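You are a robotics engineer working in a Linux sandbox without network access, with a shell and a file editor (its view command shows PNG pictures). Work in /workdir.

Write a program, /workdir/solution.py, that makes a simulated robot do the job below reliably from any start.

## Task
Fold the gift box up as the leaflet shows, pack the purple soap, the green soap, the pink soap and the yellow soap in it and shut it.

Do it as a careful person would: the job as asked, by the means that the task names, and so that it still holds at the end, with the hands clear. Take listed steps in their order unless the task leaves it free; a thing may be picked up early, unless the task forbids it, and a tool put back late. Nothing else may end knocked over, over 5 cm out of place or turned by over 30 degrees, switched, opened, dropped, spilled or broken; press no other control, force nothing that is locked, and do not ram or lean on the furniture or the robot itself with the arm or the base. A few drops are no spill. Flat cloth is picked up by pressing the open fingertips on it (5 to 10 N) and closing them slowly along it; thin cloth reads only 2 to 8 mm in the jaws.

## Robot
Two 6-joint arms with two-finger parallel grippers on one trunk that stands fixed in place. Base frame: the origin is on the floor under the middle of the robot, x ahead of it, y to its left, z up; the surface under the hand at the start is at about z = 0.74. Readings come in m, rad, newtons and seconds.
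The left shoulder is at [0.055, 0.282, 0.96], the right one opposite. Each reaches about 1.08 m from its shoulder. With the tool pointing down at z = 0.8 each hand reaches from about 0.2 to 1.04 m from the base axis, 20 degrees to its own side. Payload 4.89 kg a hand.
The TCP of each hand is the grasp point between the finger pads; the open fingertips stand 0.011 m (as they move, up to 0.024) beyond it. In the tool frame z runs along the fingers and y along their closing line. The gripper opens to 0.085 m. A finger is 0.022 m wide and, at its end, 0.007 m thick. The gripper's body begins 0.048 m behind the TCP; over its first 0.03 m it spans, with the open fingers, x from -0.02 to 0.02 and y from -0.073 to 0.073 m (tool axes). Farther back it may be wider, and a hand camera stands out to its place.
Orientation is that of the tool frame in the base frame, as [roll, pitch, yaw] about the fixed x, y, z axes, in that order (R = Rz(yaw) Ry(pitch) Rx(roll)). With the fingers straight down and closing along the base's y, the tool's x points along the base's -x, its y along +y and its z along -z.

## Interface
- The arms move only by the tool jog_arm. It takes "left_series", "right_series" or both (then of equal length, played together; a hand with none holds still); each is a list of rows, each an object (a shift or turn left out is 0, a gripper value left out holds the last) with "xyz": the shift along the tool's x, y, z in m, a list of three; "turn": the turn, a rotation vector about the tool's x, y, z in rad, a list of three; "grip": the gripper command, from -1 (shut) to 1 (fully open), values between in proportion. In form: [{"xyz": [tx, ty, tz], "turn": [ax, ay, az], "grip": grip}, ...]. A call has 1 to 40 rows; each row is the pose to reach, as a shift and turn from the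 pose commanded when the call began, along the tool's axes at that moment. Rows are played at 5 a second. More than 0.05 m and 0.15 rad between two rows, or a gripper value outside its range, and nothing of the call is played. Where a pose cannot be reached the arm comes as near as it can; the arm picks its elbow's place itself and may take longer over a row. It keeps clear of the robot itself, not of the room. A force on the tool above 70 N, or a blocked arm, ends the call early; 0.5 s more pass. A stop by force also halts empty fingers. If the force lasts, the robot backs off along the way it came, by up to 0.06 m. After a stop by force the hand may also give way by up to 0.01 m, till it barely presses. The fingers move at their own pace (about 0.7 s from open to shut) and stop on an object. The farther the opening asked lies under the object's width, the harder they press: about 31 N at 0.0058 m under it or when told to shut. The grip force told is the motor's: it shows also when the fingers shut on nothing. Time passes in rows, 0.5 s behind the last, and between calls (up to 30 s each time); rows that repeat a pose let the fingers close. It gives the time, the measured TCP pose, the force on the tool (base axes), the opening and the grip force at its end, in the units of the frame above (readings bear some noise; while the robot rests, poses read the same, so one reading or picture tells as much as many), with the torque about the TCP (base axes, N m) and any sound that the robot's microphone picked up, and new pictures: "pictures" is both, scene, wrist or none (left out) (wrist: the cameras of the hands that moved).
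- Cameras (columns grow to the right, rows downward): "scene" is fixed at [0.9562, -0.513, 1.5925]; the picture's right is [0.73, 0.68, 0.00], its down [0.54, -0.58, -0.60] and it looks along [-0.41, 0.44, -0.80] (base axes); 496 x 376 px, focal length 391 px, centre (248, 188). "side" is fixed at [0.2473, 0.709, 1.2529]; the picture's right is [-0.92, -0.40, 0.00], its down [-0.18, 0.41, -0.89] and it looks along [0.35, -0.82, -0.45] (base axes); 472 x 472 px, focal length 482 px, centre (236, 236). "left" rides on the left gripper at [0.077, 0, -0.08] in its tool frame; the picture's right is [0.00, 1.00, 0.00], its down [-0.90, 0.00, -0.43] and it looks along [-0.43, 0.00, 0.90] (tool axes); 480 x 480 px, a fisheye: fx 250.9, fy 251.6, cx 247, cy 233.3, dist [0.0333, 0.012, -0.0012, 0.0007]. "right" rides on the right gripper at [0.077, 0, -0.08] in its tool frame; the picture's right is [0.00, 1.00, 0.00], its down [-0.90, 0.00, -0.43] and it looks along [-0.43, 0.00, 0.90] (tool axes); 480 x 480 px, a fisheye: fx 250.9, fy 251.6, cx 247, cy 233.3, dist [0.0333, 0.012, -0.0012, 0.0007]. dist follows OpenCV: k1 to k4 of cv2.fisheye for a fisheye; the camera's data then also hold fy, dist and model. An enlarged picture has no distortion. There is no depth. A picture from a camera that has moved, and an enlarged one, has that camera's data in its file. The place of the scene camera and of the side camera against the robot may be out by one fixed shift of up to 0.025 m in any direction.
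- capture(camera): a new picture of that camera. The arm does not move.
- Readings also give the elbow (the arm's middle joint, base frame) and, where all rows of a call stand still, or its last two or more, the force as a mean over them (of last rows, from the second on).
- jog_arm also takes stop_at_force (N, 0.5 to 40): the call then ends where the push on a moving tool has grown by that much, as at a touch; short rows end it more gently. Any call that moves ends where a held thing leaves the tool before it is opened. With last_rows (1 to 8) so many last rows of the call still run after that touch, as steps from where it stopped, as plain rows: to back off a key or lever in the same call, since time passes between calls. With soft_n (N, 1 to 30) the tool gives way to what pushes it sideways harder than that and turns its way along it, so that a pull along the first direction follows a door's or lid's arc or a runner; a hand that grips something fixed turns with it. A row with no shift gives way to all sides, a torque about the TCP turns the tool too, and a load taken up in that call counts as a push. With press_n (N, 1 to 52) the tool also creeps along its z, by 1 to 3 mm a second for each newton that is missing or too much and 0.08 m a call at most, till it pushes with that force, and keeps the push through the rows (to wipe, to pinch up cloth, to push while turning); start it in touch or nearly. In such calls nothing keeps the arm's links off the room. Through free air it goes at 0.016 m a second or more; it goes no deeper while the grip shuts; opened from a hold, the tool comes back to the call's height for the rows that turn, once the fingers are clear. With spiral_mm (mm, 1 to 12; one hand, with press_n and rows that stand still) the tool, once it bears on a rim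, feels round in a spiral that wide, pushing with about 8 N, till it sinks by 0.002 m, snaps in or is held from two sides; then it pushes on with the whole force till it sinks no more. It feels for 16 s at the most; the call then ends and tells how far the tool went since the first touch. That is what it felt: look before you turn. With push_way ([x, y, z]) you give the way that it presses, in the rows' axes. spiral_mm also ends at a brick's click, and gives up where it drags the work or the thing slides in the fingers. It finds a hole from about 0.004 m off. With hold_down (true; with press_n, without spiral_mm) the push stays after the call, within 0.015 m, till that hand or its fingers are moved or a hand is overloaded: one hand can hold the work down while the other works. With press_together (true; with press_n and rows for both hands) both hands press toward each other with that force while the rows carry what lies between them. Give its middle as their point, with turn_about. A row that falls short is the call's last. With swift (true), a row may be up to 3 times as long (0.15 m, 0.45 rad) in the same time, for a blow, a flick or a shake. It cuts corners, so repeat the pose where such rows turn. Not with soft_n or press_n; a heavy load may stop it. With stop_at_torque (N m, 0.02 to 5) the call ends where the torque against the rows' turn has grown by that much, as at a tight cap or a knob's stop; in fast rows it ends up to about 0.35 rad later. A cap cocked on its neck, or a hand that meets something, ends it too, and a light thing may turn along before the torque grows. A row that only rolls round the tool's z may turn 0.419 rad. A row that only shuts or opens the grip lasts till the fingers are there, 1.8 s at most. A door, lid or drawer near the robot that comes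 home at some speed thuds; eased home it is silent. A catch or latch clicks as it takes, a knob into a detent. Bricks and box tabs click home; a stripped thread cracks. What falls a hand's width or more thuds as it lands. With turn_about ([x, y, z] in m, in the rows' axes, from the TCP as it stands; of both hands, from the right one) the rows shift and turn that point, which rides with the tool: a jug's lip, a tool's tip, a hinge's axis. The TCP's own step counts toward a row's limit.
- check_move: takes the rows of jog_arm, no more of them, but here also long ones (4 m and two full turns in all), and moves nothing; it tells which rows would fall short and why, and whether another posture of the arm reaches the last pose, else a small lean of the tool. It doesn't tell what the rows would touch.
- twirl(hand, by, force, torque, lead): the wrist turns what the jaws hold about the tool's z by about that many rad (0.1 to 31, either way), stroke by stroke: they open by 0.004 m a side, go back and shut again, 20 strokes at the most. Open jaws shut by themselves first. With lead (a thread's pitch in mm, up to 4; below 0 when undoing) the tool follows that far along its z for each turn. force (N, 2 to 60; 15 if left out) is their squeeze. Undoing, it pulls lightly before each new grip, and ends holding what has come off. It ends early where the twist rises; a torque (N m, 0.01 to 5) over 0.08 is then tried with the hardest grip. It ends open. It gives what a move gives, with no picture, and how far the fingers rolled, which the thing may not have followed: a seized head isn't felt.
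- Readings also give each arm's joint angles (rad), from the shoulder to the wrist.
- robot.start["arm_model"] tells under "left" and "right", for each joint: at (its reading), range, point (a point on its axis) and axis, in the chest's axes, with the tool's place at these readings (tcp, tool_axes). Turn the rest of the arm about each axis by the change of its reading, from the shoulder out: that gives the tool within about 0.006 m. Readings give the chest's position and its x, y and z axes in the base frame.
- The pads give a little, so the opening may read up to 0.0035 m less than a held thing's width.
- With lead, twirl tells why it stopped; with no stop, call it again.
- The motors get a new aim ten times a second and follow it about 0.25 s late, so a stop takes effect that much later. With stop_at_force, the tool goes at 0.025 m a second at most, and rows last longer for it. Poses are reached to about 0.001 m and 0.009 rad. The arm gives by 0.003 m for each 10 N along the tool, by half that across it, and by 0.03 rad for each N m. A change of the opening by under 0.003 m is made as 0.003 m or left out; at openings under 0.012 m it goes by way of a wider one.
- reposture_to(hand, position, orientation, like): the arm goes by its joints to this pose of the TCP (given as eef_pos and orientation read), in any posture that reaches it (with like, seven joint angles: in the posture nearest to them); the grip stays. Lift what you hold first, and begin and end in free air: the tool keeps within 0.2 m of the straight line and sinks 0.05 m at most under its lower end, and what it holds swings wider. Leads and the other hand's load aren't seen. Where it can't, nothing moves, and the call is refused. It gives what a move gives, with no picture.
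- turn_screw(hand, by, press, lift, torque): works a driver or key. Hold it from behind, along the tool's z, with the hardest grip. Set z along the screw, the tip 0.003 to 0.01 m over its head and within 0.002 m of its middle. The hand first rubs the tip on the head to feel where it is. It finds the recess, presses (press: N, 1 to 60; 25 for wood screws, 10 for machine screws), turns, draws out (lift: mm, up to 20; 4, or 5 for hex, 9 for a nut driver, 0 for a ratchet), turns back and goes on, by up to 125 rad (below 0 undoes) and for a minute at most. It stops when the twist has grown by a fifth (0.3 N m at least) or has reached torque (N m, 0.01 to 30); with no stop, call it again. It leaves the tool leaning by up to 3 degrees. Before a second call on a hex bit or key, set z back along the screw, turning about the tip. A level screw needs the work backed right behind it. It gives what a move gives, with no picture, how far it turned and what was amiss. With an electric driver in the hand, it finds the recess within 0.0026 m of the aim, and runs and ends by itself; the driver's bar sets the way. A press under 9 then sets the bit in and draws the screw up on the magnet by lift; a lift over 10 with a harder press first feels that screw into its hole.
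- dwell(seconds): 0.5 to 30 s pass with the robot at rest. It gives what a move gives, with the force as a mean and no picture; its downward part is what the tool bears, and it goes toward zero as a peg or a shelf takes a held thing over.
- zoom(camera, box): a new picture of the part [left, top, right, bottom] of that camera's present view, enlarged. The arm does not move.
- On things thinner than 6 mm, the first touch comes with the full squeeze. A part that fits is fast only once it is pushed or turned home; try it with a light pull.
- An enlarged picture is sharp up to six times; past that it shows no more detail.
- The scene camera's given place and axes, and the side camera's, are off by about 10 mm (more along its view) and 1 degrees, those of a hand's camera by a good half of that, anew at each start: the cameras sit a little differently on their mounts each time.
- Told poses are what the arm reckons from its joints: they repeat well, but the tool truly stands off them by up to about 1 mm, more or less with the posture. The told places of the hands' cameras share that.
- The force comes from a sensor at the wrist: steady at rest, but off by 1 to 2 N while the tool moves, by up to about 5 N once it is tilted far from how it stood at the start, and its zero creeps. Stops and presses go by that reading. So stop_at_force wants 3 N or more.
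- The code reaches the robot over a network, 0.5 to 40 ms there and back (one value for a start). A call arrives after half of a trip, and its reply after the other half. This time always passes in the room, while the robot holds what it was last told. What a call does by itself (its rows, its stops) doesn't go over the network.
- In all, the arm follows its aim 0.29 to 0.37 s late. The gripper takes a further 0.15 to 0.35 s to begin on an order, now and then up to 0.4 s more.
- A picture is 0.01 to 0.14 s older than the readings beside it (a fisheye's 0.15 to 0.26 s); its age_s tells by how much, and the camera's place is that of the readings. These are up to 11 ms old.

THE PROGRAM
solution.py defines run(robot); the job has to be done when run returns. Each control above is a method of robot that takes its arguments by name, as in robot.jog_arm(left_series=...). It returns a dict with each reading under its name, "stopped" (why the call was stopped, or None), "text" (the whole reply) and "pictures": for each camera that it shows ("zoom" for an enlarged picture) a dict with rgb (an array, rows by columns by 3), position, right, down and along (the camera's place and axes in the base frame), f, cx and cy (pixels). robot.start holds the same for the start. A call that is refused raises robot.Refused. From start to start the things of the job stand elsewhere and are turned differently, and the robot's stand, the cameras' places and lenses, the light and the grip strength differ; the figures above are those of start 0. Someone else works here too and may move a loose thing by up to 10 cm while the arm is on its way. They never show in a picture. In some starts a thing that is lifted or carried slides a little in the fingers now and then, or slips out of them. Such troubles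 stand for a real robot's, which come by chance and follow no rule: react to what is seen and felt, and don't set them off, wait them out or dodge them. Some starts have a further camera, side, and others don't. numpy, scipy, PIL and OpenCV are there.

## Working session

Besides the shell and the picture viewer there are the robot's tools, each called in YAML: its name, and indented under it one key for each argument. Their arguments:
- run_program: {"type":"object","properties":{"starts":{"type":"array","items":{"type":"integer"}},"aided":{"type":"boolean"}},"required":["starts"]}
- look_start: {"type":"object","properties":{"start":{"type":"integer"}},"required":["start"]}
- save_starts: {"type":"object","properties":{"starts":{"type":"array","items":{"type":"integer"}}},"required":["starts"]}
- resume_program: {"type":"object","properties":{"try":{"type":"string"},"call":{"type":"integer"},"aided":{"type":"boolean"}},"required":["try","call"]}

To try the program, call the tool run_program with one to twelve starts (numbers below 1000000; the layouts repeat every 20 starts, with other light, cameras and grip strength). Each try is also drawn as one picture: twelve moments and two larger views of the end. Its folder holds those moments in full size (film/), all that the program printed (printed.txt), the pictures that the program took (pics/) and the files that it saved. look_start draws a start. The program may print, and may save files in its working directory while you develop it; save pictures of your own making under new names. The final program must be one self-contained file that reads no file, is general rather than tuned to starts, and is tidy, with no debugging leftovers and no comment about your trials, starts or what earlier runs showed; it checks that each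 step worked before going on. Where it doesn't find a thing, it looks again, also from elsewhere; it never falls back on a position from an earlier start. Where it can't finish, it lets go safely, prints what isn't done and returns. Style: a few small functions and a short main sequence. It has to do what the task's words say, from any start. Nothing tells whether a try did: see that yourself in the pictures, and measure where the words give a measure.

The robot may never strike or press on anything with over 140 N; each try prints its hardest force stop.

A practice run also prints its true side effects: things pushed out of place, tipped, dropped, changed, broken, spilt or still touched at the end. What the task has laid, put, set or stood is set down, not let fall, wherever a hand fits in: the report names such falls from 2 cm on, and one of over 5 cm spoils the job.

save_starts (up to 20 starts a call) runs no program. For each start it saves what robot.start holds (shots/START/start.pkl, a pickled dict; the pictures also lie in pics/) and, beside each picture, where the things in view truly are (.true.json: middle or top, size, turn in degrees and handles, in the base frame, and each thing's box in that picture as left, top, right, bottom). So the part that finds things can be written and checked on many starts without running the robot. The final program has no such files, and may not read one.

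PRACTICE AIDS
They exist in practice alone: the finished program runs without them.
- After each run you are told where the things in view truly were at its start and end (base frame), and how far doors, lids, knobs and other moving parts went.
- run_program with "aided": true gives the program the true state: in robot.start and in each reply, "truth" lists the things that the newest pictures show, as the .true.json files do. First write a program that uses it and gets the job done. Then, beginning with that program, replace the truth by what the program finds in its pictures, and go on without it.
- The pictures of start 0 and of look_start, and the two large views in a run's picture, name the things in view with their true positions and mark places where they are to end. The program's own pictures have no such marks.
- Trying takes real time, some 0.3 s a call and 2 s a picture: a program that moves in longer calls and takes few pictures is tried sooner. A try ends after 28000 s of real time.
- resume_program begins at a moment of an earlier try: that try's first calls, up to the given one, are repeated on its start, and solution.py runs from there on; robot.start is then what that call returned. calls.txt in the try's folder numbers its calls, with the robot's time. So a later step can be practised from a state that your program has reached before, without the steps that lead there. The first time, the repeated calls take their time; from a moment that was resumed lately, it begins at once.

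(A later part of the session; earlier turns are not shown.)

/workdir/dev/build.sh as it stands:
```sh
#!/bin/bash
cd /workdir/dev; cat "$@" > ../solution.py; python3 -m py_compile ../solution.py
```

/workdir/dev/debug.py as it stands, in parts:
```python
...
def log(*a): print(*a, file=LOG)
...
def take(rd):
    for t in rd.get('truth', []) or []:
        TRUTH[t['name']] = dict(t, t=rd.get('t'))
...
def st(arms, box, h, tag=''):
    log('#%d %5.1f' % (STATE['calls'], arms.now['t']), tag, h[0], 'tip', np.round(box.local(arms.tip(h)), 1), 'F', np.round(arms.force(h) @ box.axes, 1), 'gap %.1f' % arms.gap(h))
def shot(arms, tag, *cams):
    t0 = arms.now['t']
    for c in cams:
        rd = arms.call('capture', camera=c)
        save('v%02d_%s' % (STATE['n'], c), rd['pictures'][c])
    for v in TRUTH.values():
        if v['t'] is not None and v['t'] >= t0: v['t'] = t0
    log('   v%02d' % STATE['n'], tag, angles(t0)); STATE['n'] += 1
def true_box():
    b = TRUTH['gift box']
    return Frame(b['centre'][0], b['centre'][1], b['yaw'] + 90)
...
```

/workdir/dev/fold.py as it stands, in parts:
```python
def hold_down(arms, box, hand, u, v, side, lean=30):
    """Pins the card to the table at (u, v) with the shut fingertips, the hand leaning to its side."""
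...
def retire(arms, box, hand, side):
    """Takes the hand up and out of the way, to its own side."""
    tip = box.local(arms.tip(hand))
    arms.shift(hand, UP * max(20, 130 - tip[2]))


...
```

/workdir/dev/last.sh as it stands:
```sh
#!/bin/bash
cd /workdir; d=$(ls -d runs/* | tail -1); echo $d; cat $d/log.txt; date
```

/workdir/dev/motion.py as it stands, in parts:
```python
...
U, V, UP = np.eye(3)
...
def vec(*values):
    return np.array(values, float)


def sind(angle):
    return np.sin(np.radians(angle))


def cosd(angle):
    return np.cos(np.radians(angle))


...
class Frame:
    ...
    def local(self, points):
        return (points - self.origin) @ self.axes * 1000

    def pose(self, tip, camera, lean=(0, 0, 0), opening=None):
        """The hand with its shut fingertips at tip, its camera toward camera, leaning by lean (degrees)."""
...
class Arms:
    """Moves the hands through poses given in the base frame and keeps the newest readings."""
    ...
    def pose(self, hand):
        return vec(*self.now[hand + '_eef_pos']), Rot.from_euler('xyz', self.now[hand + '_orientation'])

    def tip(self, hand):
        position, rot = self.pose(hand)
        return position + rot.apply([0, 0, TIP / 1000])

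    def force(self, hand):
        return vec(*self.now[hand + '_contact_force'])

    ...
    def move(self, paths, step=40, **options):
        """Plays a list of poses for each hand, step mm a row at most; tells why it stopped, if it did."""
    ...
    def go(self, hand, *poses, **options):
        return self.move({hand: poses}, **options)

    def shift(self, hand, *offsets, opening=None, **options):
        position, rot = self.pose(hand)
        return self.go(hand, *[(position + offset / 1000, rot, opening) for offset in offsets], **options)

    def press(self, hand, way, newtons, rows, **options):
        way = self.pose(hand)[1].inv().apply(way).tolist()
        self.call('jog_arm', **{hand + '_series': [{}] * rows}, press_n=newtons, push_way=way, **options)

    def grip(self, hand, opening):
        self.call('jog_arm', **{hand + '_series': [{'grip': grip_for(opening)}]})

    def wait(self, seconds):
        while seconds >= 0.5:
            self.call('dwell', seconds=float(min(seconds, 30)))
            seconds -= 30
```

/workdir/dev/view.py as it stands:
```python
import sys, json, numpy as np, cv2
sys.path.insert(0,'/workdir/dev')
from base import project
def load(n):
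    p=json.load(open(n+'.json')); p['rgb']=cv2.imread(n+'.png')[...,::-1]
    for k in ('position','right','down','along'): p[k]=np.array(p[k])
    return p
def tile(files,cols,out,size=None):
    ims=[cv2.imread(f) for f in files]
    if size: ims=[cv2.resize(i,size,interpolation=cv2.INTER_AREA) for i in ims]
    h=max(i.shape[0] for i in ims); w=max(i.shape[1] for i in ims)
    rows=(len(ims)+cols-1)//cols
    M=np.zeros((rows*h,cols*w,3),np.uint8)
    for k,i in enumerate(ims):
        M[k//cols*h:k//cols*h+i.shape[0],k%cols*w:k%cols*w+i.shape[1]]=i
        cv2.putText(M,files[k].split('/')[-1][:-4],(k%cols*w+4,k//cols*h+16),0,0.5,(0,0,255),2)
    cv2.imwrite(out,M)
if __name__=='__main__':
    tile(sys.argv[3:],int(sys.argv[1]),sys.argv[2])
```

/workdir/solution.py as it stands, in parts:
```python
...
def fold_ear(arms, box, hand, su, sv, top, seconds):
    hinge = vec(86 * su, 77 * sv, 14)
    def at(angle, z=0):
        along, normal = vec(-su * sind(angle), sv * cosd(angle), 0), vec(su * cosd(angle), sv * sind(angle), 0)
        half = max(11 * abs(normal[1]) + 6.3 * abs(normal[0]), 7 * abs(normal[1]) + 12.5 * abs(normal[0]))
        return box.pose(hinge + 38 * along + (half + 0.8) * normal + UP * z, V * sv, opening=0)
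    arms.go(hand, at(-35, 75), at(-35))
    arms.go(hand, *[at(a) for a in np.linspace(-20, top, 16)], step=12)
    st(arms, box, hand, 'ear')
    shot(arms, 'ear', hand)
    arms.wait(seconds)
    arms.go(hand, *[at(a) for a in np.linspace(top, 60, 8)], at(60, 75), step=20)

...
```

resume_program:
  try: "013_start14"
  call: 4
  aided: true

```text
start 14: the program ran to its end; ended at 167 s after 85 calls; force stops 0; side effects: gift box is still touched; picture: runs/017_start14/film.png
truly, at the start (base frame, m): gift box middle [0.63, -0.003, 0.741], turned -175.0 degrees; soap middle [0.632, 0.318, 0.75], turned -167.0 degrees; gift box inside top [0.63, -0.004, 0.742], turned -175.0 degrees; soap middle [0.743, 0.394, 0.75], turned -17.0 degrees; soap middle [0.758, -0.332, 0.75], turned 34.0 degrees; soap middle [0.61, -0.435, 0.75], turned -143.0 degrees; gift box inner wall middle [0.616, 0.158, 0.741], turned to -0.0 degrees (shut 90.0, open 0.0); gift box lid flap middle [0.656, -0.308, 0.741], turned to 0.0 degrees (shut 90.0, open 0.0); gift box wall top middle [0.618, 0.131, 0.741], turned to -0.0 degrees (shut 90.0, open 0.0); gift box front wall middle [0.621, 0.102, 0.741], turned to -0.0 degrees (shut 90.0, open 0.0); gift box right front ear middle [0.509, 0.094, 0.741], turned to -0.0 degrees (shut 90.0, open 0.0); gift box lid middle [0.648, -0.21, 0.741], turned to 0.0 degrees (shut 90.0, open 0.0); gift box right lid wing middle [0.545, -0.222, 0.741], turned to 0.0 degrees (shut 90.0, open 0.0); gift box left front ear middle [0.732, 0.113, 0.741], turned to -0.0 degrees (shut 90.0, open 0.0); gift box left lid wing middle [0.75, -0.205, 0.741], turned to 0.0 degrees (shut 90.0, open 0.0); gift box back wall middle [0.639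, -0.108, 0.741], turned to -0.0 degrees (shut 90.0, open 0.0)
truly, at the end (base frame, m): gift box middle [0.632, -0.002, 0.741], turned -175.0 degrees; soap middle [0.632, 0.318, 0.75], turned -167.0 degrees; gift box inside top [0.632, -0.004, 0.742], turned -175.0 degrees; soap middle [0.743, 0.394, 0.75], turned -17.0 degrees; soap middle [0.714, -0.394, 0.75], turned 33.0 degrees; soap middle [0.61, -0.435, 0.75], turned -143.0 degrees; gift box front wall middle [0.623, 0.103, 0.741], turned to 0.0 degrees (shut 90.0, open 0.0); gift box right side middle [0.52, -0.012, 0.741], turned to 0.1 degrees (shut 90.0, open 0.0); gift box wall top middle [0.621, 0.131, 0.741], turned to -0.0 degrees (shut 90.0, open 0.0); gift box right back ear middle [0.529, -0.116, 0.741], turned to 0.0 degrees (shut 90.0, open 0.0); gift box left side middle [0.743, 0.007, 0.741], turned to 0.1 degrees (shut 90.0, open 0.0); gift box back wall middle [0.64, -0.108, 0.741], turned to 0.0 degrees (shut 90.0, open 0.0); gift box inner wall middle [0.619, 0.159, 0.741], turned to -0.0 degrees (shut 90.0, open 0.0); gift box left front ear middle [0.734, 0.113, 0.741], turned to 0.0 degrees (shut 90.0, open 0.0); gift box right front ear middle [0.512, 0.095, 0.741], turned to 0.0 degrees (shut 90.0, open 0.0); gift box left back ear middle [0.751, -0.098, 0.741], turned to 0.0 degrees (shut 90.0, open 0.0)
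truly, parts that move: gift box inner wall turns from 90 (shut) to 0 (open) degrees: -0 at the start, -0 to -0 on the way, -0 at the end; gift box lid flap turns from 90 (shut) to 0 (open) degrees: 0 at the start, 0 to 0 on the way, 0 at the end; gift box wall top turns from 90 (shut) to 0 (open) degrees: -0 at the start, -0 to -0 on the way, -0 at the end; gift box front wall turns from 90 (shut) to 0 (open) degrees: -0 at the start, -0 to -0 on the way, 0 at the end; gift box right front ear turns from 90 (shut) to 0 (open) degrees: -0 at the start, -0 to -0 on the way, 0 at the end; gift box lid turns from 90 (shut) to 0 (open) degrees: 0 at the start, 0 to 0.1 on the way, 0 at the end; gift box right lid wing turns from 90 (shut) to 0 (open) degrees: 0 at the start, -0.1 to 0.1 on the way, -0.1 at the end; gift box left front ear turns from 90 (shut) to 0 (open) degrees: -0 at the start, -0 to -0 on the way, 0 at the end
```

```bash
/workdir/dev/last.sh
```

```text
runs/017_start14
   v00 begin  | [0.63, -0.003, 0.741] -175.0 t0
far yaw 10       z0 0.7 r -4.8 dz 1.4 H 2.4 W 4.5 
far yaw -10      z0 0.7 r -4.6 dz 1.4 H 2.8 W 3.9 
far yaw 45       z0 0.4 r -4.1 dz 1.9 H 3.1 W 4.6 
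far yaw -45      z0 0.4 r -4.6 dz 2.0 H 3.1 W 5.0 
far yaw 90       z0 0.8 r -1.1 dz 0.7 H 12.7 W 0.1 
far roll +10     z0 0.5 r -2.5 dz 0.7 H 9.5 W 0.6 
far in 20        z0 -0.2 r -4.3 dz 1.3 H 3.1 W 4.6 
far out 3        z0 0.6 r -4.5 dz 0.9 H 2.4 W 2.9 
far high         z0 0.5 r -4.4 dz 1.8 H 1.9 W 2.5 
   v01 mid  | [0.63, -0.003, 0.741] -176.0 t0
far v=0          z0 0.8 r -4.5 dz 1.4 H 3.2 W 3.9 
far v=62         z0 0.4 r -4.3 dz 1.9 H 3.4 W 4.5 
far ear          z0 0.9 r -2.1 dz 0.0 H 10.2 W 0.0 WALL
far wing         z0 0.6 r -4.2 dz 1.5 H 3.2 W 4.3 
flap             z0 0.4 r -1.3 dz 0.0 H 9.7 W 1.6 WALL
   v02 mid  | [0.63, -0.002, 0.741] -176.0 t0
near wing        z0 0.5 r -3.8 dz -0.2 H 6.3 W 4.5 WALL
near ear         z0 0.3 r -3.3 dz 0.1 H 7.6 W 4.2 WALL
near ear tip     z0 2.1 r -5.4 dz 0.1 H 0.4 W 2.0 
   v03 mid  | [0.631, -0.002, 0.741] -175.0 t0
near yaw 10      z0 0.4 r -5.2 dz 1.5 H 2.3 W 4.2 
near yaw 45      z0 0.4 r -4.4 dz 1.7 H 2.8 W 4.7 
near roll +10    z0 0.4 r -1.7 dz -0.2 H 9.6 W 5.9 WALL
   v04 end  | [0.632, -0.002, 0.741] -175.0 t0
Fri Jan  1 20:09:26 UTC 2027
```

```bash
cd /workdir; cat > dev/e7.py <<'EOF'

def probe(arms, box, hand, name, edge, out, camera, yaw=0, lean=(0, 0, 0), down=0.0, length=52):
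    camera = Rot.from_rotvec(UP * np.radians(yaw)).apply(camera)
    rot = box.pose(edge, camera, lean)[1]
    corners = np.array([rot.apply([x, y, 0]) @ box.axes for x in (-11, 11) for y in (-6.3, 6.3)])
    low = corners[:, 2].min(); half = -(corners[corners[:, 2] < low + 1.5] @ out).min()
    def at(r, z): return box.pose(edge + out * (r + half) + UP * (z - low), camera, lean, 0)
    arms.go(hand, at(3, 60), at(3, 7))
    arms.go(hand, at(3, -5), step=2, stop_at_force=3)
    z0 = box.local(arms.tip(hand))[2]
    way = -box.axes @ out
    arms.shift(hand, -UP * down, way * 7.5 - UP * down, way * 7.5 - UP * down, way * 7.5 - UP * down, step=1.5)
    c = box.local(arms.tip(hand)); F = arms.force(hand) @ box.axes
    text = '%-18s z0 %.1f r %.1f dz %.1f H %.1f W %.1f' % (name, z0 + low, (c - edge) @ out - half, c[2] - z0, F @ out, F[2])
    arms.shift(hand, UP * 5 + way * 0.3, UP * 11 + way * 1.3, UP * 11 + way * 1.3, UP * 11 + way * 1.3, step=3)
    c = box.local(arms.tip(hand)); F = arms.force(hand) @ box.axes
    log(text, '| lifted: dz %.1f H %.1f W %.1f' % (c[2] - z0, F @ out, F[2]), 'HELD' if F @ out > 2.5 else '')
    arms.shift(hand, -way * 9 - UP * 3, -way * 9 + UP * 50)

def run(robot):
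    arms = Arms(robot); take(robot.start)
    front, back = 'left', 'right'
    shot(arms, 'begin', back); box = true_box()
    for su, nm in ((-1, 'far'), (1, 'near')):
        for roll in (5, 15, 30, -10):
            probe(arms, box, back, '%s roll %d' % (nm, roll), vec(138 * su, 45, 0), U * su, V, lean=V * roll)
        shot(arms, 'mid', back); box = true_box()
        probe(arms, box, back, nm + ' narrow', vec(138 * su, 45, 0), U * su, V, yaw=-90)
        probe(arms, box, back, nm + ' narrow roll 15', vec(138 * su, 45, 0), U * su, V, yaw=-90, lean=V * 15)
        probe(arms, box, back, nm + ' wing roll 15', vec(127 * su, 223, 0), U * su, V, lean=V * 15)
        shot(arms, 'mid', back); box = true_box()
    probe(arms, box, back, 'flap roll 15', vec(0, 327.5, 0), V, U, lean=U * 15)
    arms.go(back, box.pose(vec(0, 150, 170), V, V * 30))
    retire(arms, box, front, -V)
    arms.go(front, box.pose(vec(0, -140, 170), -V))
    hold_down(arms, box, back, 0, 15, V)
    shot(arms, 'swap', front); box = true_box()
    for su, nm in ((-1, 'L far'), (1, 'L near')):
        for roll in (0, 15, 30):
            probe(arms, box, front, '%s roll %d' % (nm, roll), vec(138 * su, -45, 0), U * su, -V, lean=-V * roll)
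        shot(arms, 'mid', front); box = true_box()
    for roll in (0, 15, 30, -15):
        probe(arms, box, front, 'front roll %d' % roll, vec(0, -186.3, 0), -V, U, lean=U * roll, length=107)
    shot(arms, 'end', front)
EOF
dev/build.sh motion.py debug.py fold.py e7.py
```

```text
(no output)
```

resume_program:
  try: "013_start14"
  call: 4
  aided: true

```text
start 14: the program ran to its end; ended at 267 s after 140 calls; force stops 0; side effects: gift box is still touched; picture: runs/018_start14/film.png
truly, at the start (base frame, m): gift box middle [0.63, -0.003, 0.741], turned -175.0 degrees; soap middle [0.632, 0.318, 0.75], turned -167.0 degrees; gift box inside top [0.63, -0.004, 0.742], turned -175.0 degrees; soap middle [0.743, 0.394, 0.75], turned -17.0 degrees; soap middle [0.758, -0.332, 0.75], turned 34.0 degrees; soap middle [0.61, -0.435, 0.75], turned -143.0 degrees; gift box inner wall middle [0.616, 0.158, 0.741], turned to -0.0 degrees (shut 90.0, open 0.0); gift box lid flap middle [0.656, -0.308, 0.741], turned to 0.0 degrees (shut 90.0, open 0.0); gift box wall top middle [0.618, 0.131, 0.741], turned to -0.0 degrees (shut 90.0, open 0.0); gift box front wall middle [0.621, 0.102, 0.741], turned to -0.0 degrees (shut 90.0, open 0.0); gift box right front ear middle [0.509, 0.094, 0.741], turned to -0.0 degrees (shut 90.0, open 0.0); gift box lid middle [0.648, -0.21, 0.741], turned to 0.0 degrees (shut 90.0, open 0.0); gift box right lid wing middle [0.545, -0.222, 0.741], turned to 0.0 degrees (shut 90.0, open 0.0); gift box left front ear middle [0.732, 0.113, 0.741], turned to -0.0 degrees (shut 90.0, open 0.0); gift box left lid wing middle [0.75, -0.205, 0.741], turned to 0.0 degrees (shut 90.0, open 0.0); gift box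 back wall middle [0.639, -0.108, 0.741], turned to -0.0 degrees (shut 90.0, open 0.0)
truly, at the end (base frame, m): gift box middle [0.634, -0.004, 0.741], turned -175.0 degrees; soap middle [0.632, 0.318, 0.75], turned -167.0 degrees; gift box inside top [0.634, -0.005, 0.742], turned -175.0 degrees; soap middle [0.743, 0.394, 0.75], turned -17.0 degrees; soap middle [0.758, -0.332, 0.75], turned 34.0 degrees; soap middle [0.61, -0.435, 0.75], turned -143.0 degrees; gift box back wall middle [0.644, -0.109, 0.741], turned to 0.0 degrees (shut 90.0, open 0.0); gift box inner wall middle [0.619, 0.157, 0.743], turned to 0.9 degrees (shut 90.0, open 0.0); gift box wall top middle [0.621, 0.129, 0.742], turned to 0.8 degrees (shut 90.0, open 0.0); gift box left side middle [0.746, 0.006, 0.741], turned to 0.0 degrees (shut 90.0, open 0.0); gift box right side middle [0.522, -0.015, 0.741], turned to 0.0 degrees (shut 90.0, open 0.0); gift box front wall middle [0.624, 0.101, 0.741], turned to 0.5 degrees (shut 90.0, open 0.0); gift box left back ear middle [0.755, -0.098, 0.741], turned to 0.0 degrees (shut 90.0, open 0.0); gift box right back ear middle [0.533, -0.119, 0.741], turned to 0.0 degrees (shut 90.0, open 0.0); gift box left front ear middle [0.735, 0.112, 0.741], turned to 0.0 degrees (shut 90.0, open 0.0); gift box right front ear middle [0.513, 0.091, 0.741], turned to 0.0 degrees (shut 90.0, open 0.0)
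truly, parts that move: gift box inner wall turns from 90 (shut) to 0 (open) degrees: -0 at the start, -0 to 7.5 on the way, 0.9 at the end; gift box lid flap turns from 90 (shut) to 0 (open) degrees: 0 at the start, 0 to 14.3 on the way, 1.2 at the end; gift box wall top turns from 90 (shut) to 0 (open) degrees: -0 at the start, -0 to 7.5 on the way, 0.8 at the end; gift box front wall turns from 90 (shut) to 0 (open) degrees: -0 at the start, -0 to 0.6 on the way, 0.5 at the end; gift box right front ear turns from 90 (shut) to 0 (open) degrees: -0 at the start, -0 to -0 on the way, 0 at the end; gift box lid turns from 90 (shut) to 0 (open) degrees: 0 at the start, 0 to 0.6 on the way, -0 at the end; gift box right lid wing turns from 90 (shut) to 0 (open) degrees: 0 at the start, 0 to 2.5 on the way, 1.2 at the end; gift box left front ear turns from 90 (shut) to 0 (open) degrees: -0 at the start, -0 to -0 on the way, 0 at the end
```

```bash
/workdir/dev/last.sh
```

```text
runs/018_start14
   v00 begin  | [0.63, -0.003, 0.741] -175.0 t0
far roll 5         z0 0.6 r -3.6 dz 1.3 H 2.4 W 3.4 | lifted: dz 11.1 H 0.2 W -0.4 
far roll 15        z0 0.6 r -1.3 dz 0.7 H 8.1 W 1.0 | lifted: dz 11.7 H 8.5 W 0.9 HELD
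far roll 30        z0 0.6 r -1.5 dz -0.3 H 10.3 W 2.7 | lifted: dz 10.6 H 6.7 W 1.1 HELD
far roll -10       z0 0.3 r -1.5 dz 0.4 H 8.4 W 0.4 | lifted: dz 11.3 H 6.9 W -1.3 HELD
   v01 mid  | [0.63, -0.003, 0.741] -175.0 t0
far narrow         z0 0.7 r -1.0 dz 0.2 H 9.4 W -0.1 | lifted: dz 11.7 H 8.6 W -0.7 HELD
far narrow roll 15 z0 0.1 r -1.3 dz 0.8 H 9.2 W 1.0 | lifted: dz 11.0 H 0.3 W 1.0 
far wing roll 15   z0 0.5 r -4.0 dz -0.1 H 4.3 W 1.7 | lifted: dz 10.0 H 4.4 W 0.8 HELD
   v02 mid LLW=1 | [0.63, -0.003, 0.741] -176.0 t0
near roll 5        z0 0.3 r -2.3 dz -0.0 H 7.4 W 1.9 | lifted: dz 9.9 H 5.1 W -0.7 HELD
near roll 15       z0 0.3 r -3.0 dz 0.3 H 5.7 W 3.6 | lifted: dz 9.7 H 4.7 W 0.0 HELD
near roll 30       z0 0.2 r -2.9 dz 0.2 H 4.4 W 3.9 | lifted: dz 10.3 H 4.0 W 0.3 HELD
near roll -10      z0 0.7 r -3.0 dz -0.2 H 5.0 W -0.2 | lifted: dz 9.5 H 3.8 W -0.9 HELD
   v03 mid LLW=1? | [0.632, -0.003, 0.741] -176.0 t0
near narrow        z0 0.3 r -1.4 dz 0.0 H 8.9 W 1.8 | lifted: dz 10.4 H 8.0 W -0.7 HELD
near narrow roll 15 z0 -0.2 r -1.7 dz 0.1 H 7.9 W 2.9 | lifted: dz 10.9 H 0.1 W 0.6 
near wing roll 15  z0 0.2 r -4.2 dz 0.2 H 2.1 W 0.9 | lifted: dz 10.4 H 2.8 W 0.3 HELD
   v04 mid LLW=1? RLW=1 | [0.633, -0.003, 0.741] -175.0 t0
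flap roll 15       z0 0.3 r -0.8 dz 0.0 H 10.9 W 1.6 | lifted: dz 11.2 H 10.6 W 0.8 HELD
   v05 swap LLW=1? flap=1? RLW=1? | [0.631, -0.003, 0.741] -175.0 t0
L far roll 0       z0 -0.6 r -3.7 dz 1.5 H 2.3 W 2.2 | lifted: dz 10.9 H 0.4 W -0.5 
L far roll 15      z0 -0.7 r -1.1 dz 0.4 H 8.8 W 0.2 | lifted: dz 11.6 H 6.9 W -0.2 HELD
L far roll 30      z0 -0.4 r -1.2 dz -0.2 H 9.0 W 2.2 | lifted: dz 10.3 H 7.5 W 0.7 HELD
   v06 mid LLW=1? flap=1? RLW=1? | [0.632, -0.003, 0.741] -174.0 t0
L near roll 0      z0 -0.5 r -2.7 dz -0.1 H 6.6 W 0.5 | lifted: dz 10.1 H 4.6 W -1.8 HELD
L near roll 15     z0 -0.3 r -2.9 dz -0.1 H 4.3 W 1.4 | lifted: dz 9.8 H 3.5 W -0.7 HELD
L near roll 30     z0 -0.4 r -3.0 dz -0.1 H 5.0 W 3.9 | lifted: dz 10.1 H 4.1 W -0.6 HELD
   v07 mid LLW=1? flap=1? RLW=1? | [0.634, -0.003, 0.741] -175.0 t0
front roll 0       z0 -0.4 r -3.4 dz 1.3 H 3.2 W 4.0 | lifted: dz 10.7 H 0.4 W -0.6 
front roll 15      z0 -0.4 r -1.4 dz -0.1 H 9.7 W 0.8 | lifted: dz 10.4 H 8.8 W 0.4 HELD
front roll 30      z0 -0.4 r -1.2 dz -0.3 H 10.3 W 0.7 | lifted: dz 10.6 H 7.8 W 0.9 HELD
front roll -15     z0 -0.4 r -1.3 dz -0.1 H 8.1 W -0.6 | lifted: dz 10.5 H 8.1 W -0.1 HELD
   v08 end IW=1 LLW=1? flap=1? RLW=1? WT=1 | [0.634, -0.004, 0.741] -175.0 t0
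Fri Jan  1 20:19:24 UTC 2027
```

```bash
cd /workdir
cat > dev/fold.py <<'EOF'


ROLL = 20


def hold_down(arms, box, hand, u, v, side, lean=30):
    """Pins the card to the table at (u, v) with the shut fingertips, the hand leaning to its side."""
    def at(z):
        return box.pose(vec(u, v, z), side, side * lean, 0)
    arms.go(hand, at(130), at(14))
    arms.go(hand, at(-4), stop_at_force=4)
    arms.press(hand, -UP, 25, 6, hold_down=True)


def retire(arms, box, hand, side):
    """Takes the hand up and out of the way, to its own side."""
    tip = box.local(arms.tip(hand))
    arms.shift(hand, UP * max(20, 130 - tip[2]))


def corner_at(box, point, side, roll=ROLL, opening=0):
    """The hand leaning to its side, with the lowest corner of its fingertips at point."""
    return box.pose(point + 11 * (UP * sind(roll) - side * cosd(roll)), side, side * roll, opening)


def catch_edge(arms, box, hand, edge, out, side):
    """Presses the back of a finger against the edge of a flat panel."""
    start = edge + out * 10
    arms.go(hand, corner_at(box, start + UP * 80, side), corner_at(box, start + UP * 6, side))
    arms.go(hand, corner_at(box, start - UP * 5, side), step=2, stop_at_force=3)
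    way, push = -box.axes @ out, 7.5
    for _ in range(3):
        arms.shift(hand, way * push, way * push, way * push, step=2)
        force = -arms.force(hand) @ way
        st(arms, box, hand, 'edge')
        if force > 5:
            return True
        push = min(4, (8 - force) * 0.6)
    return False


def lift_edge(arms, box, hand, hinge, out, length, side, top=55):
    """Drags the edge of a flat panel up by friction, so that it stays raised."""
    catch_edge(arms, box, hand, hinge + out * length, out, side)
    def arc(angle):
        radius = length - min(1, angle / 15)
        return box.axes @ (out * (radius * cosd(angle) - length) + UP * radius * sind(angle))
    arms.shift(hand, *[arc(a) for a in np.linspace(0, top, 15)[1:]], step=8)
    st(arms, box, hand, 'arc')
    arms.go(hand, corner_at(box, hinge + out * (length + 20) + UP * length * sind(top), side))


def finger_at(angle, length):
    """Where the shut fingertips stand (reach from the hinge, height) to bear on a panel at this angle."""
    if angle <= 90:
        return length * cosd(angle) + 13.3, max(2, length * sind(angle) - 19)
    radius = length - 14
    corner = (12.5, 7) if angle < 132 else (6.3, 0)
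    return radius * cosd(angle) + 0.8 * sind(angle) + corner[0], 0.8 + radius * sind(angle) - 0.8 * cosd(angle) - corner[1]


def fold_over(arms, box, hand, hinge, out, length, side, start, top, seconds):
    def at(reach, z):
        return corner_at(box, hinge + out * reach + UP * z, side)
    sweep = [at(*finger_at(a, length)) for a in np.linspace(start, top, 1 + int((top - start) / 8))]
    arms.go(hand, at(length + 20, finger_at(start, length)[1]), *sweep, step=12)
    st(arms, box, hand, 'over')
    shot(arms, 'over', hand)
    arms.wait(seconds)
    st(arms, box, hand, 'held')
    back = [at(*finger_at(a, length)) for a in np.linspace(top, 90, 5)]
    arms.go(hand, *back, at(45, length - 10), at(45, 95), step=15)


def fold_ear(arms, box, hand, su, sv, top, seconds):
    hinge = vec(86 * su, 77 * sv, 20)
    def at(angle, z=0):
        along, normal = vec(-su * sind(angle), sv * cosd(angle), 0), vec(su * cosd(angle), sv * sind(angle), 0)
        half = max(11 * abs(normal[1]) + 6.3 * abs(normal[0]), 7 * abs(normal[1]) + 12.5 * abs(normal[0]))
        return box.pose(hinge + 38 * along + (half + 0.8) * normal + UP * z, V * sv, opening=0)
    arms.go(hand, at(-35, 70), at(-35))
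    arms.go(hand, *[at(a) for a in np.linspace(-20, top, 16)], step=12)
    st(arms, box, hand, 'ear')
    shot(arms, 'ear', hand)
    arms.wait(seconds)
    arms.go(hand, *[at(a) for a in np.linspace(top, 60, 8)], at(60, 70), step=20)
EOF
cat > dev/e8.py <<'EOF'

def run(robot):
    arms = Arms(robot); take(robot.start)
    front, back = 'left', 'right'
    shot(arms, 'begin', back); box = true_box()
    for su, hold in ((-1, 120), (1, 40)):
        hinge = vec(86 * su, 25, 0)
        lift_edge(arms, box, back, hinge, U * su, 52, V)
        shot(arms, 'lifted', back); box = true_box()
        fold_over(arms, box, back, hinge, U * su, 52, V, 20, 140, hold)
        shot(arms, 'side', back)
    for su in (-1, 1):
        fold_ear(arms, box, back, su, 1, 160, 3)
        shot(arms, 'ear done', back)
    arms.go(back, box.pose(vec(0, 150, 170), V, V * 30))
    retire(arms, box, front, -V)
    arms.go(front, box.pose(vec(0, -140, 170), -V))
    shot(arms, 'swap', front); box = true_box()
    hold_down(arms, box, back, 0, 15, V); st(arms, box, back, 'hold')
    for su in (-1, 1):
        fold_ear(arms, box, front, su, -1, 160, 3)
        shot(arms, 'ear done', front)
    arms.go(front, corner_at(box, vec(0, -200, 100), U))
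    shot(arms, 'ears', front, back, 'scene', 'side')
EOF
dev/build.sh motion.py debug.py fold.py e8.py
```

```text
(no output)
```

resume_program:
  try: "013_start14"
  call: 4
  aided: true

```text
start 14: the program ran to its end; ended at 274 s after 63 calls; force stops 0; side effects: gift box is still touched; picture: runs/019_start14/film.png
truly, at the start (base frame, m): gift box middle [0.63, -0.003, 0.741], turned -175.0 degrees; soap middle [0.632, 0.318, 0.75], turned -167.0 degrees; gift box inside top [0.63, -0.004, 0.742], turned -175.0 degrees; soap middle [0.743, 0.394, 0.75], turned -17.0 degrees; soap middle [0.758, -0.332, 0.75], turned 34.0 degrees; soap middle [0.61, -0.435, 0.75], turned -143.0 degrees; gift box inner wall middle [0.616, 0.158, 0.741], turned to -0.0 degrees (shut 90.0, open 0.0); gift box lid flap middle [0.656, -0.308, 0.741], turned to 0.0 degrees (shut 90.0, open 0.0); gift box wall top middle [0.618, 0.131, 0.741], turned to -0.0 degrees (shut 90.0, open 0.0); gift box front wall middle [0.621, 0.102, 0.741], turned to -0.0 degrees (shut 90.0, open 0.0); gift box right front ear middle [0.509, 0.094, 0.741], turned to -0.0 degrees (shut 90.0, open 0.0); gift box lid middle [0.648, -0.21, 0.741], turned to 0.0 degrees (shut 90.0, open 0.0); gift box right lid wing middle [0.545, -0.222, 0.741], turned to 0.0 degrees (shut 90.0, open 0.0); gift box left front ear middle [0.732, 0.113, 0.741], turned to -0.0 degrees (shut 90.0, open 0.0); gift box left lid wing middle [0.75, -0.205, 0.741], turned to 0.0 degrees (shut 90.0, open 0.0); gift box back wall middle [0.639, -0.108, 0.741], turned to -0.0 degrees (shut 90.0, open 0.0)
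truly, at the end (base frame, m): gift box middle [0.597, 0.026, 0.741], turned -176.0 degrees; soap middle [0.632, 0.318, 0.75], turned -167.0 degrees; gift box inside top [0.598, 0.025, 0.742], turned -176.0 degrees; soap middle [0.743, 0.394, 0.75], turned -17.0 degrees; soap middle [0.758, -0.332, 0.75], turned 34.0 degrees; soap middle [0.61, -0.435, 0.75], turned -143.0 degrees; gift box back wall middle [0.604, -0.079, 0.741], turned to 0.0 degrees (shut 90.0, open 0.0); gift box right side middle [0.507, 0.02, 0.767], turned to 79.6 degrees (shut 90.0, open 0.0); gift box left side middle [0.691, 0.032, 0.766], turned to 72.9 degrees (shut 90.0, open 0.0); gift box left back ear middle [0.694, -0.073, 0.767], turned to 7.1 degrees (shut 90.0, open 0.0); gift box left front ear middle [0.658, 0.107, 0.774], turned to 91.7 degrees (shut 90.0, open 0.0); gift box right back ear middle [0.514, -0.085, 0.766], turned to -0.3 degrees (shut 90.0, open 0.0); gift box right front ear middle [0.53, 0.105, 0.772], turned to 78.6 degrees (shut 90.0, open 0.0); gift box front wall middle [0.59, 0.132, 0.741], turned to -0.0 degrees (shut 90.0, open 0.0); gift box inner wall middle [0.587, 0.188, 0.742], turned to 0.2 degrees (shut 90.0, open 0.0); gift box wall top middle [0.589, 0.16, 0.741], turned to 1.1 degrees (shut 90.0, open 0.0)
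truly, parts that move: gift box inner wall turns from 90 (shut) to 0 (open) degrees: -0 at the start, -0 to 0.2 on the way, 0.2 at the end; gift box lid flap turns from 90 (shut) to 0 (open) degrees: 0 at the start, 0 to 0 on the way, 0 at the end; gift box wall top turns from 90 (shut) to 0 (open) degrees: -0 at the start, -0 to 1.3 on the way, 1.1 at the end; gift box front wall turns from 90 (shut) to 0 (open) degrees: -0 at the start, -0 to 0.9 on the way, -0 at the end; gift box right front ear turns from 90 (shut) to 0 (open) degrees: -0 at the start, -0.4 to 139.2 on the way, 78.6 at the end; gift box lid turns from 90 (shut) to 0 (open) degrees: 0 at the start, 0 to 0 on the way, -0 at the end; gift box right lid wing turns from 90 (shut) to 0 (open) degrees: 0 at the start, 0 to 0.2 on the way, 0.2 at the end; gift box left front ear turns from 90 (shut) to 0 (open) degrees: -0 at the start, -3.1 to 160.3 on the way, 91.7 at the end
```

```bash
/workdir/dev/last.sh
```

```text
runs/019_start14
   v00 begin  | [0.63, -0.003, 0.741] -175.0 t0
#4  14.4 edge r tip [-143.    14.8    4.3] F [-8.3 -0.8  1.5] gap 0.0
#5  17.9 arc r tip [-119.4   14.7   47.7] F [-3.7 -0.1  2.5] gap 0.0
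   v01 lifted LS=24 | [0.63, -0.003, 0.741] -175.0 t0
#8  23.6 over r tip [-64.5  14.5  29.5] F [-3.   0.3  2.8] gap 0.0
   v02 over LBE=-1 LFE=-1 LS=138 | [0.63, -0.003, 0.741] -175.0 t0
#13 145.8 held r tip [-64.2  14.3  29.2] F [-3.   0.1  2.7] gap 0.0
   v03 side LBE=-1 LFE=-1 LS=83 | [0.631, -0.003, 0.741] -175.0 t0
#18 155.0 edge r tip [142.5  14.6   4. ] F [ 5.7 -1.1  4.1] gap 0.0
#19 158.4 arc r tip [119.5  15.1  46. ] F [ 3.7 -1.2  3. ] gap 0.0
   v04 lifted LBE=-1 LFE=-1 LS=83 RS=23 | [0.631, -0.003, 0.741] -175.0 t0
#22 164.1 over r tip [64.6 14.2 29.3] F [ 2.6 -1.1  2.8] gap 0.0
   v05 over LBE=-1 LFE=-1 LS=83 RS=137 | [0.631, -0.003, 0.741] -175.0 t0
#25 205.2 held r tip [64.4 14.4 29.5] F [0.5 0.1 2.8] gap 0.0
   v06 side LBE=-1 LFE=-1 LS=83 RS=82 | [0.632, -0.003, 0.741] -175.0 t0
#29 214.7 ear r tip [-60.3  52.9  22. ] F [-0.6 18.6  3.4] gap 0.0
   v07 ear BW=-3 FW=1 LBE=14 LFE=-1 LS=106 RS=81 WT=1 | [0.603, 0.031, 0.742] -179.0 t1
   v08 ear done FW=1 LBE=7 LFE=-1 LS=83 RS=81 WT=1 | [0.601, 0.029, 0.741] 179.0 t0
#35 228.3 ear r tip [58.8 46.1 20.3] F [-0.4  0.1 -0.4] gap 0.0
   v09 ear FW=1 LBE=7 LFE=-1 LS=83 RS=81 WT=1 | [0.601, 0.029, 0.741] 179.0 t0
   v10 ear done FW=1 LBE=7 LFE=-1 LS=83 RS=81 WT=1 | [0.601, 0.029, 0.741] 179.0 t0
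   v11 swap FW=1 LBE=7 LFE=-1 LS=83 RS=81? WT=1 | [0.601, 0.029, 0.741] 179.0 t0
#46 245.9 hold r tip [ 0.8 14.8  7. ] F [ 5.2  0.6 25.1] gap 0.0
#48 251.7 ear l tip [-58.  -46.7  19.2] F [ 0.  -0.7  0.1] gap 0.0
   v12 ear LBE=7 LFE=160 LS=74 RS=81 WT=1 | [0.597, 0.025, 0.741] -176.0 t0
   v13 ear done LBE=7 LFE=92 LS=73 RS=81 WT=1 | [0.597, 0.026, 0.741] -176.0 t0
#54 264.4 ear l tip [ 58.9 -46.3  19.4] F [-0.2 -0.3 -0.4] gap 0.0
   v14 ear LBE=7 LFE=92 LS=73 RFE=139 RS=81 WT=1 | [0.597, 0.026, 0.741] -176.0 t0
   v15 ear done LBE=7 LFE=92 LS=73 RFE=79 RS=80 WT=1 | [0.597, 0.026, 0.741] -176.0 t0
   v16 ears LBE=7 LFE=92 LS=73 RFE=79 RS=80 WT=1 | [0.597, 0.026, 0.741] -176.0 t0
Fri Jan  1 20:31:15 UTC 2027
```

```bash
cd /workdir/runs/019_start14; python3 ../../dev/view.py 3 ../../dev/t.png v06_right.png v07_right.png v08_right.png v12_left.png v14_left.png v16_right.png; cat calls.txt | sed -n 26,40p
```

```text
26 164.1 s jog_arm
27 164.1 s capture
28 194.7 s dwell
29 205.2 s dwell
30 208.3 s jog_arm
31 208.3 s capture
32 210.8 s jog_arm
33 214.7 s jog_arm
34 214.7 s capture
35 218.3 s dwell
36 222.3 s jog_arm
37 222.3 s capture
38 224.4 s jog_arm
39 228.3 s jog_arm
40 228.3 s capture
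```

View /workdir/dev/t.png

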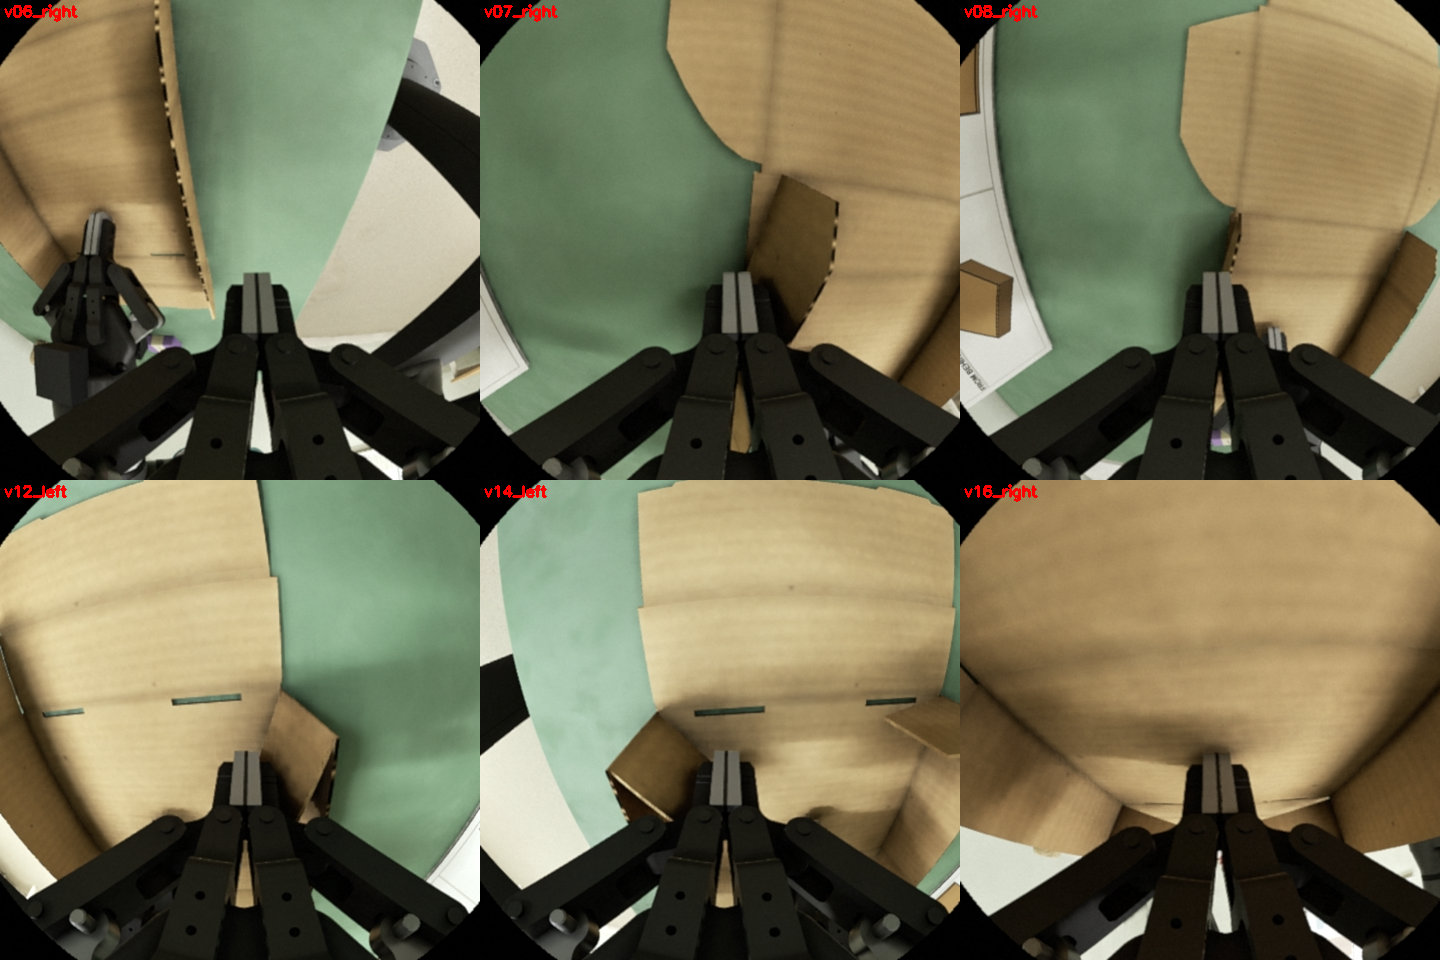

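```bash
cd /workdir
python3 - <<'EOF'
s=open('/workdir/dev/fold.py').read()
s=s.replace("hinge = vec(86 * su, 77 * sv, 20)","hinge = vec(86 * su, 77 * sv, 14)")
s+='''

def pinch_side(arms, box, hand, su, v, side, lean=30):
    """Takes a side wall from above, which keeps it upright and the box in place."""
    def at(u, z, opening):
        return box.pose(vec(u * su, v, z), side, side * lean, opening)
    arms.go(hand, at(90, 90, 45), at(90, 25, 45))
    arms.go(hand, at(86, 25, 45))
    arms.grip(hand, 0)
    st(arms, box, hand, 'pinch')


def let_go(arms, hand, opening=40):
    arms.grip(hand, opening)
    arms.shift(hand, UP * 70)


def chain_edge(wall, bend):
    """Reach from the front crease and height of the inner wall's edge."""
    return sum(length * vec(cosd(angle), sind(angle)) for length, angle in
               ((52.1, wall), (4.8, wall + bend / 2), (49.9, wall + bend)))
'''
open('/workdir/dev/fold.py','w').write(s)
EOF
cat > dev/e9.py <<'EOF'

def run(robot):
    arms = Arms(robot); take(robot.start)
    front, back = 'left', 'right'
    shot(arms, 'begin', back); box = true_box()
    arms.go(back, box.pose(vec(60, 120, 120), V))
    retire(arms, box, front, -V)
    for sv, holder, worker in ((1, front, back), (-1, back, front)):
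        for su in (sv, -sv):
            pinch_side(arms, box, holder, su, -35 * sv, -V * sv)
            shot(arms, 'pinched', worker)
            fold_ear(arms, box, worker, su, sv, 158, 5)
            let_go(arms, holder)
            shot(arms, 'ear done', worker); box = true_box()
        arms.move({worker: [box.pose(vec(-86 * sv, 60 * sv, 110), V * sv, V * sv * 30, 45)], holder: [box.pose(vec(-86 * sv, -130 * sv, 110), -V * sv, opening=0)]})
    arms.go(front, corner_at(box, vec(0, -200, 100), U))
    hold_down(arms, box, back, 0, 25, V); st(arms, box, back, 'hold')
    shot(arms, 'ears', front, back); box = true_box()
    hand = front
    catch_edge(arms, box, hand, vec(0, -186.3, 0), -V, U)
    last = chain_edge(0, 0)
    for stage in ([(0, 5), (0, 12), (0, 20), (5, 27)], [(12, 35), (20, 42)], [(28, 49), (35, 55)]):
        arms.shift(hand, *[box.axes @ vec(0, *((chain_edge(*a) - last) * (-1, 1))) for a in stage], step=8)
        last = chain_edge(*stage[-1])
        st(arms, box, hand, 'chain %s' % (stage[-1],)); shot(arms, 'chain', hand)
    for v, z, roll in ((-112, 72, 14), (-85, 66, 7), (-64, 58, 0)):
        arms.go(hand, corner_at(box, vec(0, v, z), U, roll), step=10, stop_at_force=15)
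        st(arms, box, hand, 'over'); shot(arms, 'over', back)
EOF
dev/build.sh motion.py debug.py fold.py e9.py
```

```text
(no output)
```

resume_program:
  try: "019_start14"
  call: 31
  aided: true

```text
start 14: the program ran to its end; ended at 324 s after 74 calls; force stops 0; side effects: gift box is still touched; picture: runs/020_start14/film.png
truly, at the start (base frame, m): gift box middle [0.63, -0.003, 0.741], turned -175.0 degrees; soap middle [0.632, 0.318, 0.75], turned -167.0 degrees; gift box inside top [0.63, -0.004, 0.742], turned -175.0 degrees; soap middle [0.743, 0.394, 0.75], turned -17.0 degrees; soap middle [0.758, -0.332, 0.75], turned 34.0 degrees; soap middle [0.61, -0.435, 0.75], turned -143.0 degrees; gift box inner wall middle [0.616, 0.158, 0.741], turned to -0.0 degrees (shut 90.0, open 0.0); gift box lid flap middle [0.656, -0.308, 0.741], turned to 0.0 degrees (shut 90.0, open 0.0); gift box wall top middle [0.618, 0.131, 0.741], turned to -0.0 degrees (shut 90.0, open 0.0); gift box front wall middle [0.621, 0.102, 0.741], turned to -0.0 degrees (shut 90.0, open 0.0); gift box right front ear middle [0.509, 0.094, 0.741], turned to -0.0 degrees (shut 90.0, open 0.0); gift box lid middle [0.648, -0.21, 0.741], turned to 0.0 degrees (shut 90.0, open 0.0); gift box right lid wing middle [0.545, -0.222, 0.741], turned to 0.0 degrees (shut 90.0, open 0.0); gift box left front ear middle [0.732, 0.113, 0.741], turned to -0.0 degrees (shut 90.0, open 0.0); gift box left lid wing middle [0.75, -0.205, 0.741], turned to 0.0 degrees (shut 90.0, open 0.0); gift box back wall middle [0.639, -0.108, 0.741], turned to -0.0 degrees (shut 90.0, open 0.0)
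truly, at the end (base frame, m): gift box middle [0.633, -0.002, 0.741], turned -175.0 degrees; soap middle [0.632, 0.318, 0.75], turned -167.0 degrees; gift box inside top [0.633, -0.004, 0.742], turned -175.0 degrees; soap middle [0.743, 0.394, 0.75], turned -17.0 degrees; soap middle [0.758, -0.332, 0.75], turned 34.0 degrees; soap middle [0.61, -0.435, 0.75], turned -143.0 degrees; gift box left back ear middle [0.701, -0.073, 0.77], turned to 92.8 degrees (shut 90.0, open 0.0); gift box right back ear middle [0.578, -0.083, 0.77], turned to 93.2 degrees (shut 90.0, open 0.0); gift box back wall middle [0.642, -0.108, 0.741], turned to 0.0 degrees (shut 90.0, open 0.0); gift box left front ear middle [0.686, 0.078, 0.77], turned to 93.5 degrees (shut 90.0, open 0.0); gift box right front ear middle [0.566, 0.068, 0.77], turned to 93.3 degrees (shut 90.0, open 0.0); gift box front wall middle [0.624, 0.103, 0.741], turned to 0.1 degrees (shut 90.0, open 0.0); gift box left side middle [0.722, 0.005, 0.767], turned to 83.2 degrees (shut 90.0, open 0.0); gift box right side middle [0.544, -0.01, 0.767], turned to 82.2 degrees (shut 90.0, open 0.0); gift box wall top middle [0.621, 0.131, 0.741], turned to 5.3 degrees (shut 90.0, open 0.0); gift box inner wall middle [0.619, 0.159, 0.743], turned to -1.6 degrees (shut 90.0, open 0.0)
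truly, parts that move: gift box inner wall turns from 90 (shut) to 0 (open) degrees: -0 at the start, -1.6 to 14 on the way, -1.6 at the end; gift box lid flap turns from 90 (shut) to 0 (open) degrees: 0 at the start, 0 to 0 on the way, 0 at the end; gift box wall top turns from 90 (shut) to 0 (open) degrees: -0 at the start, -0 to 14.3 on the way, 5.3 at the end; gift box front wall turns from 90 (shut) to 0 (open) degrees: -0 at the start, -0 to 4.7 on the way, 0.1 at the end; gift box right front ear turns from 90 (shut) to 0 (open) degrees: -0 at the start, -0.4 to 159.2 on the way, 93.3 at the end; gift box lid turns from 90 (shut) to 0 (open) degrees: 0 at the start, 0 to 0 on the way, 0 at the end; gift box right lid wing turns from 90 (shut) to 0 (open) degrees: 0 at the start, 0 to 0.1 on the way, 0.1 at the end; gift box left front ear turns from 90 (shut) to 0 (open) degrees: -0 at the start, -3.1 to 159.9 on the way, 93.5 at the end
```

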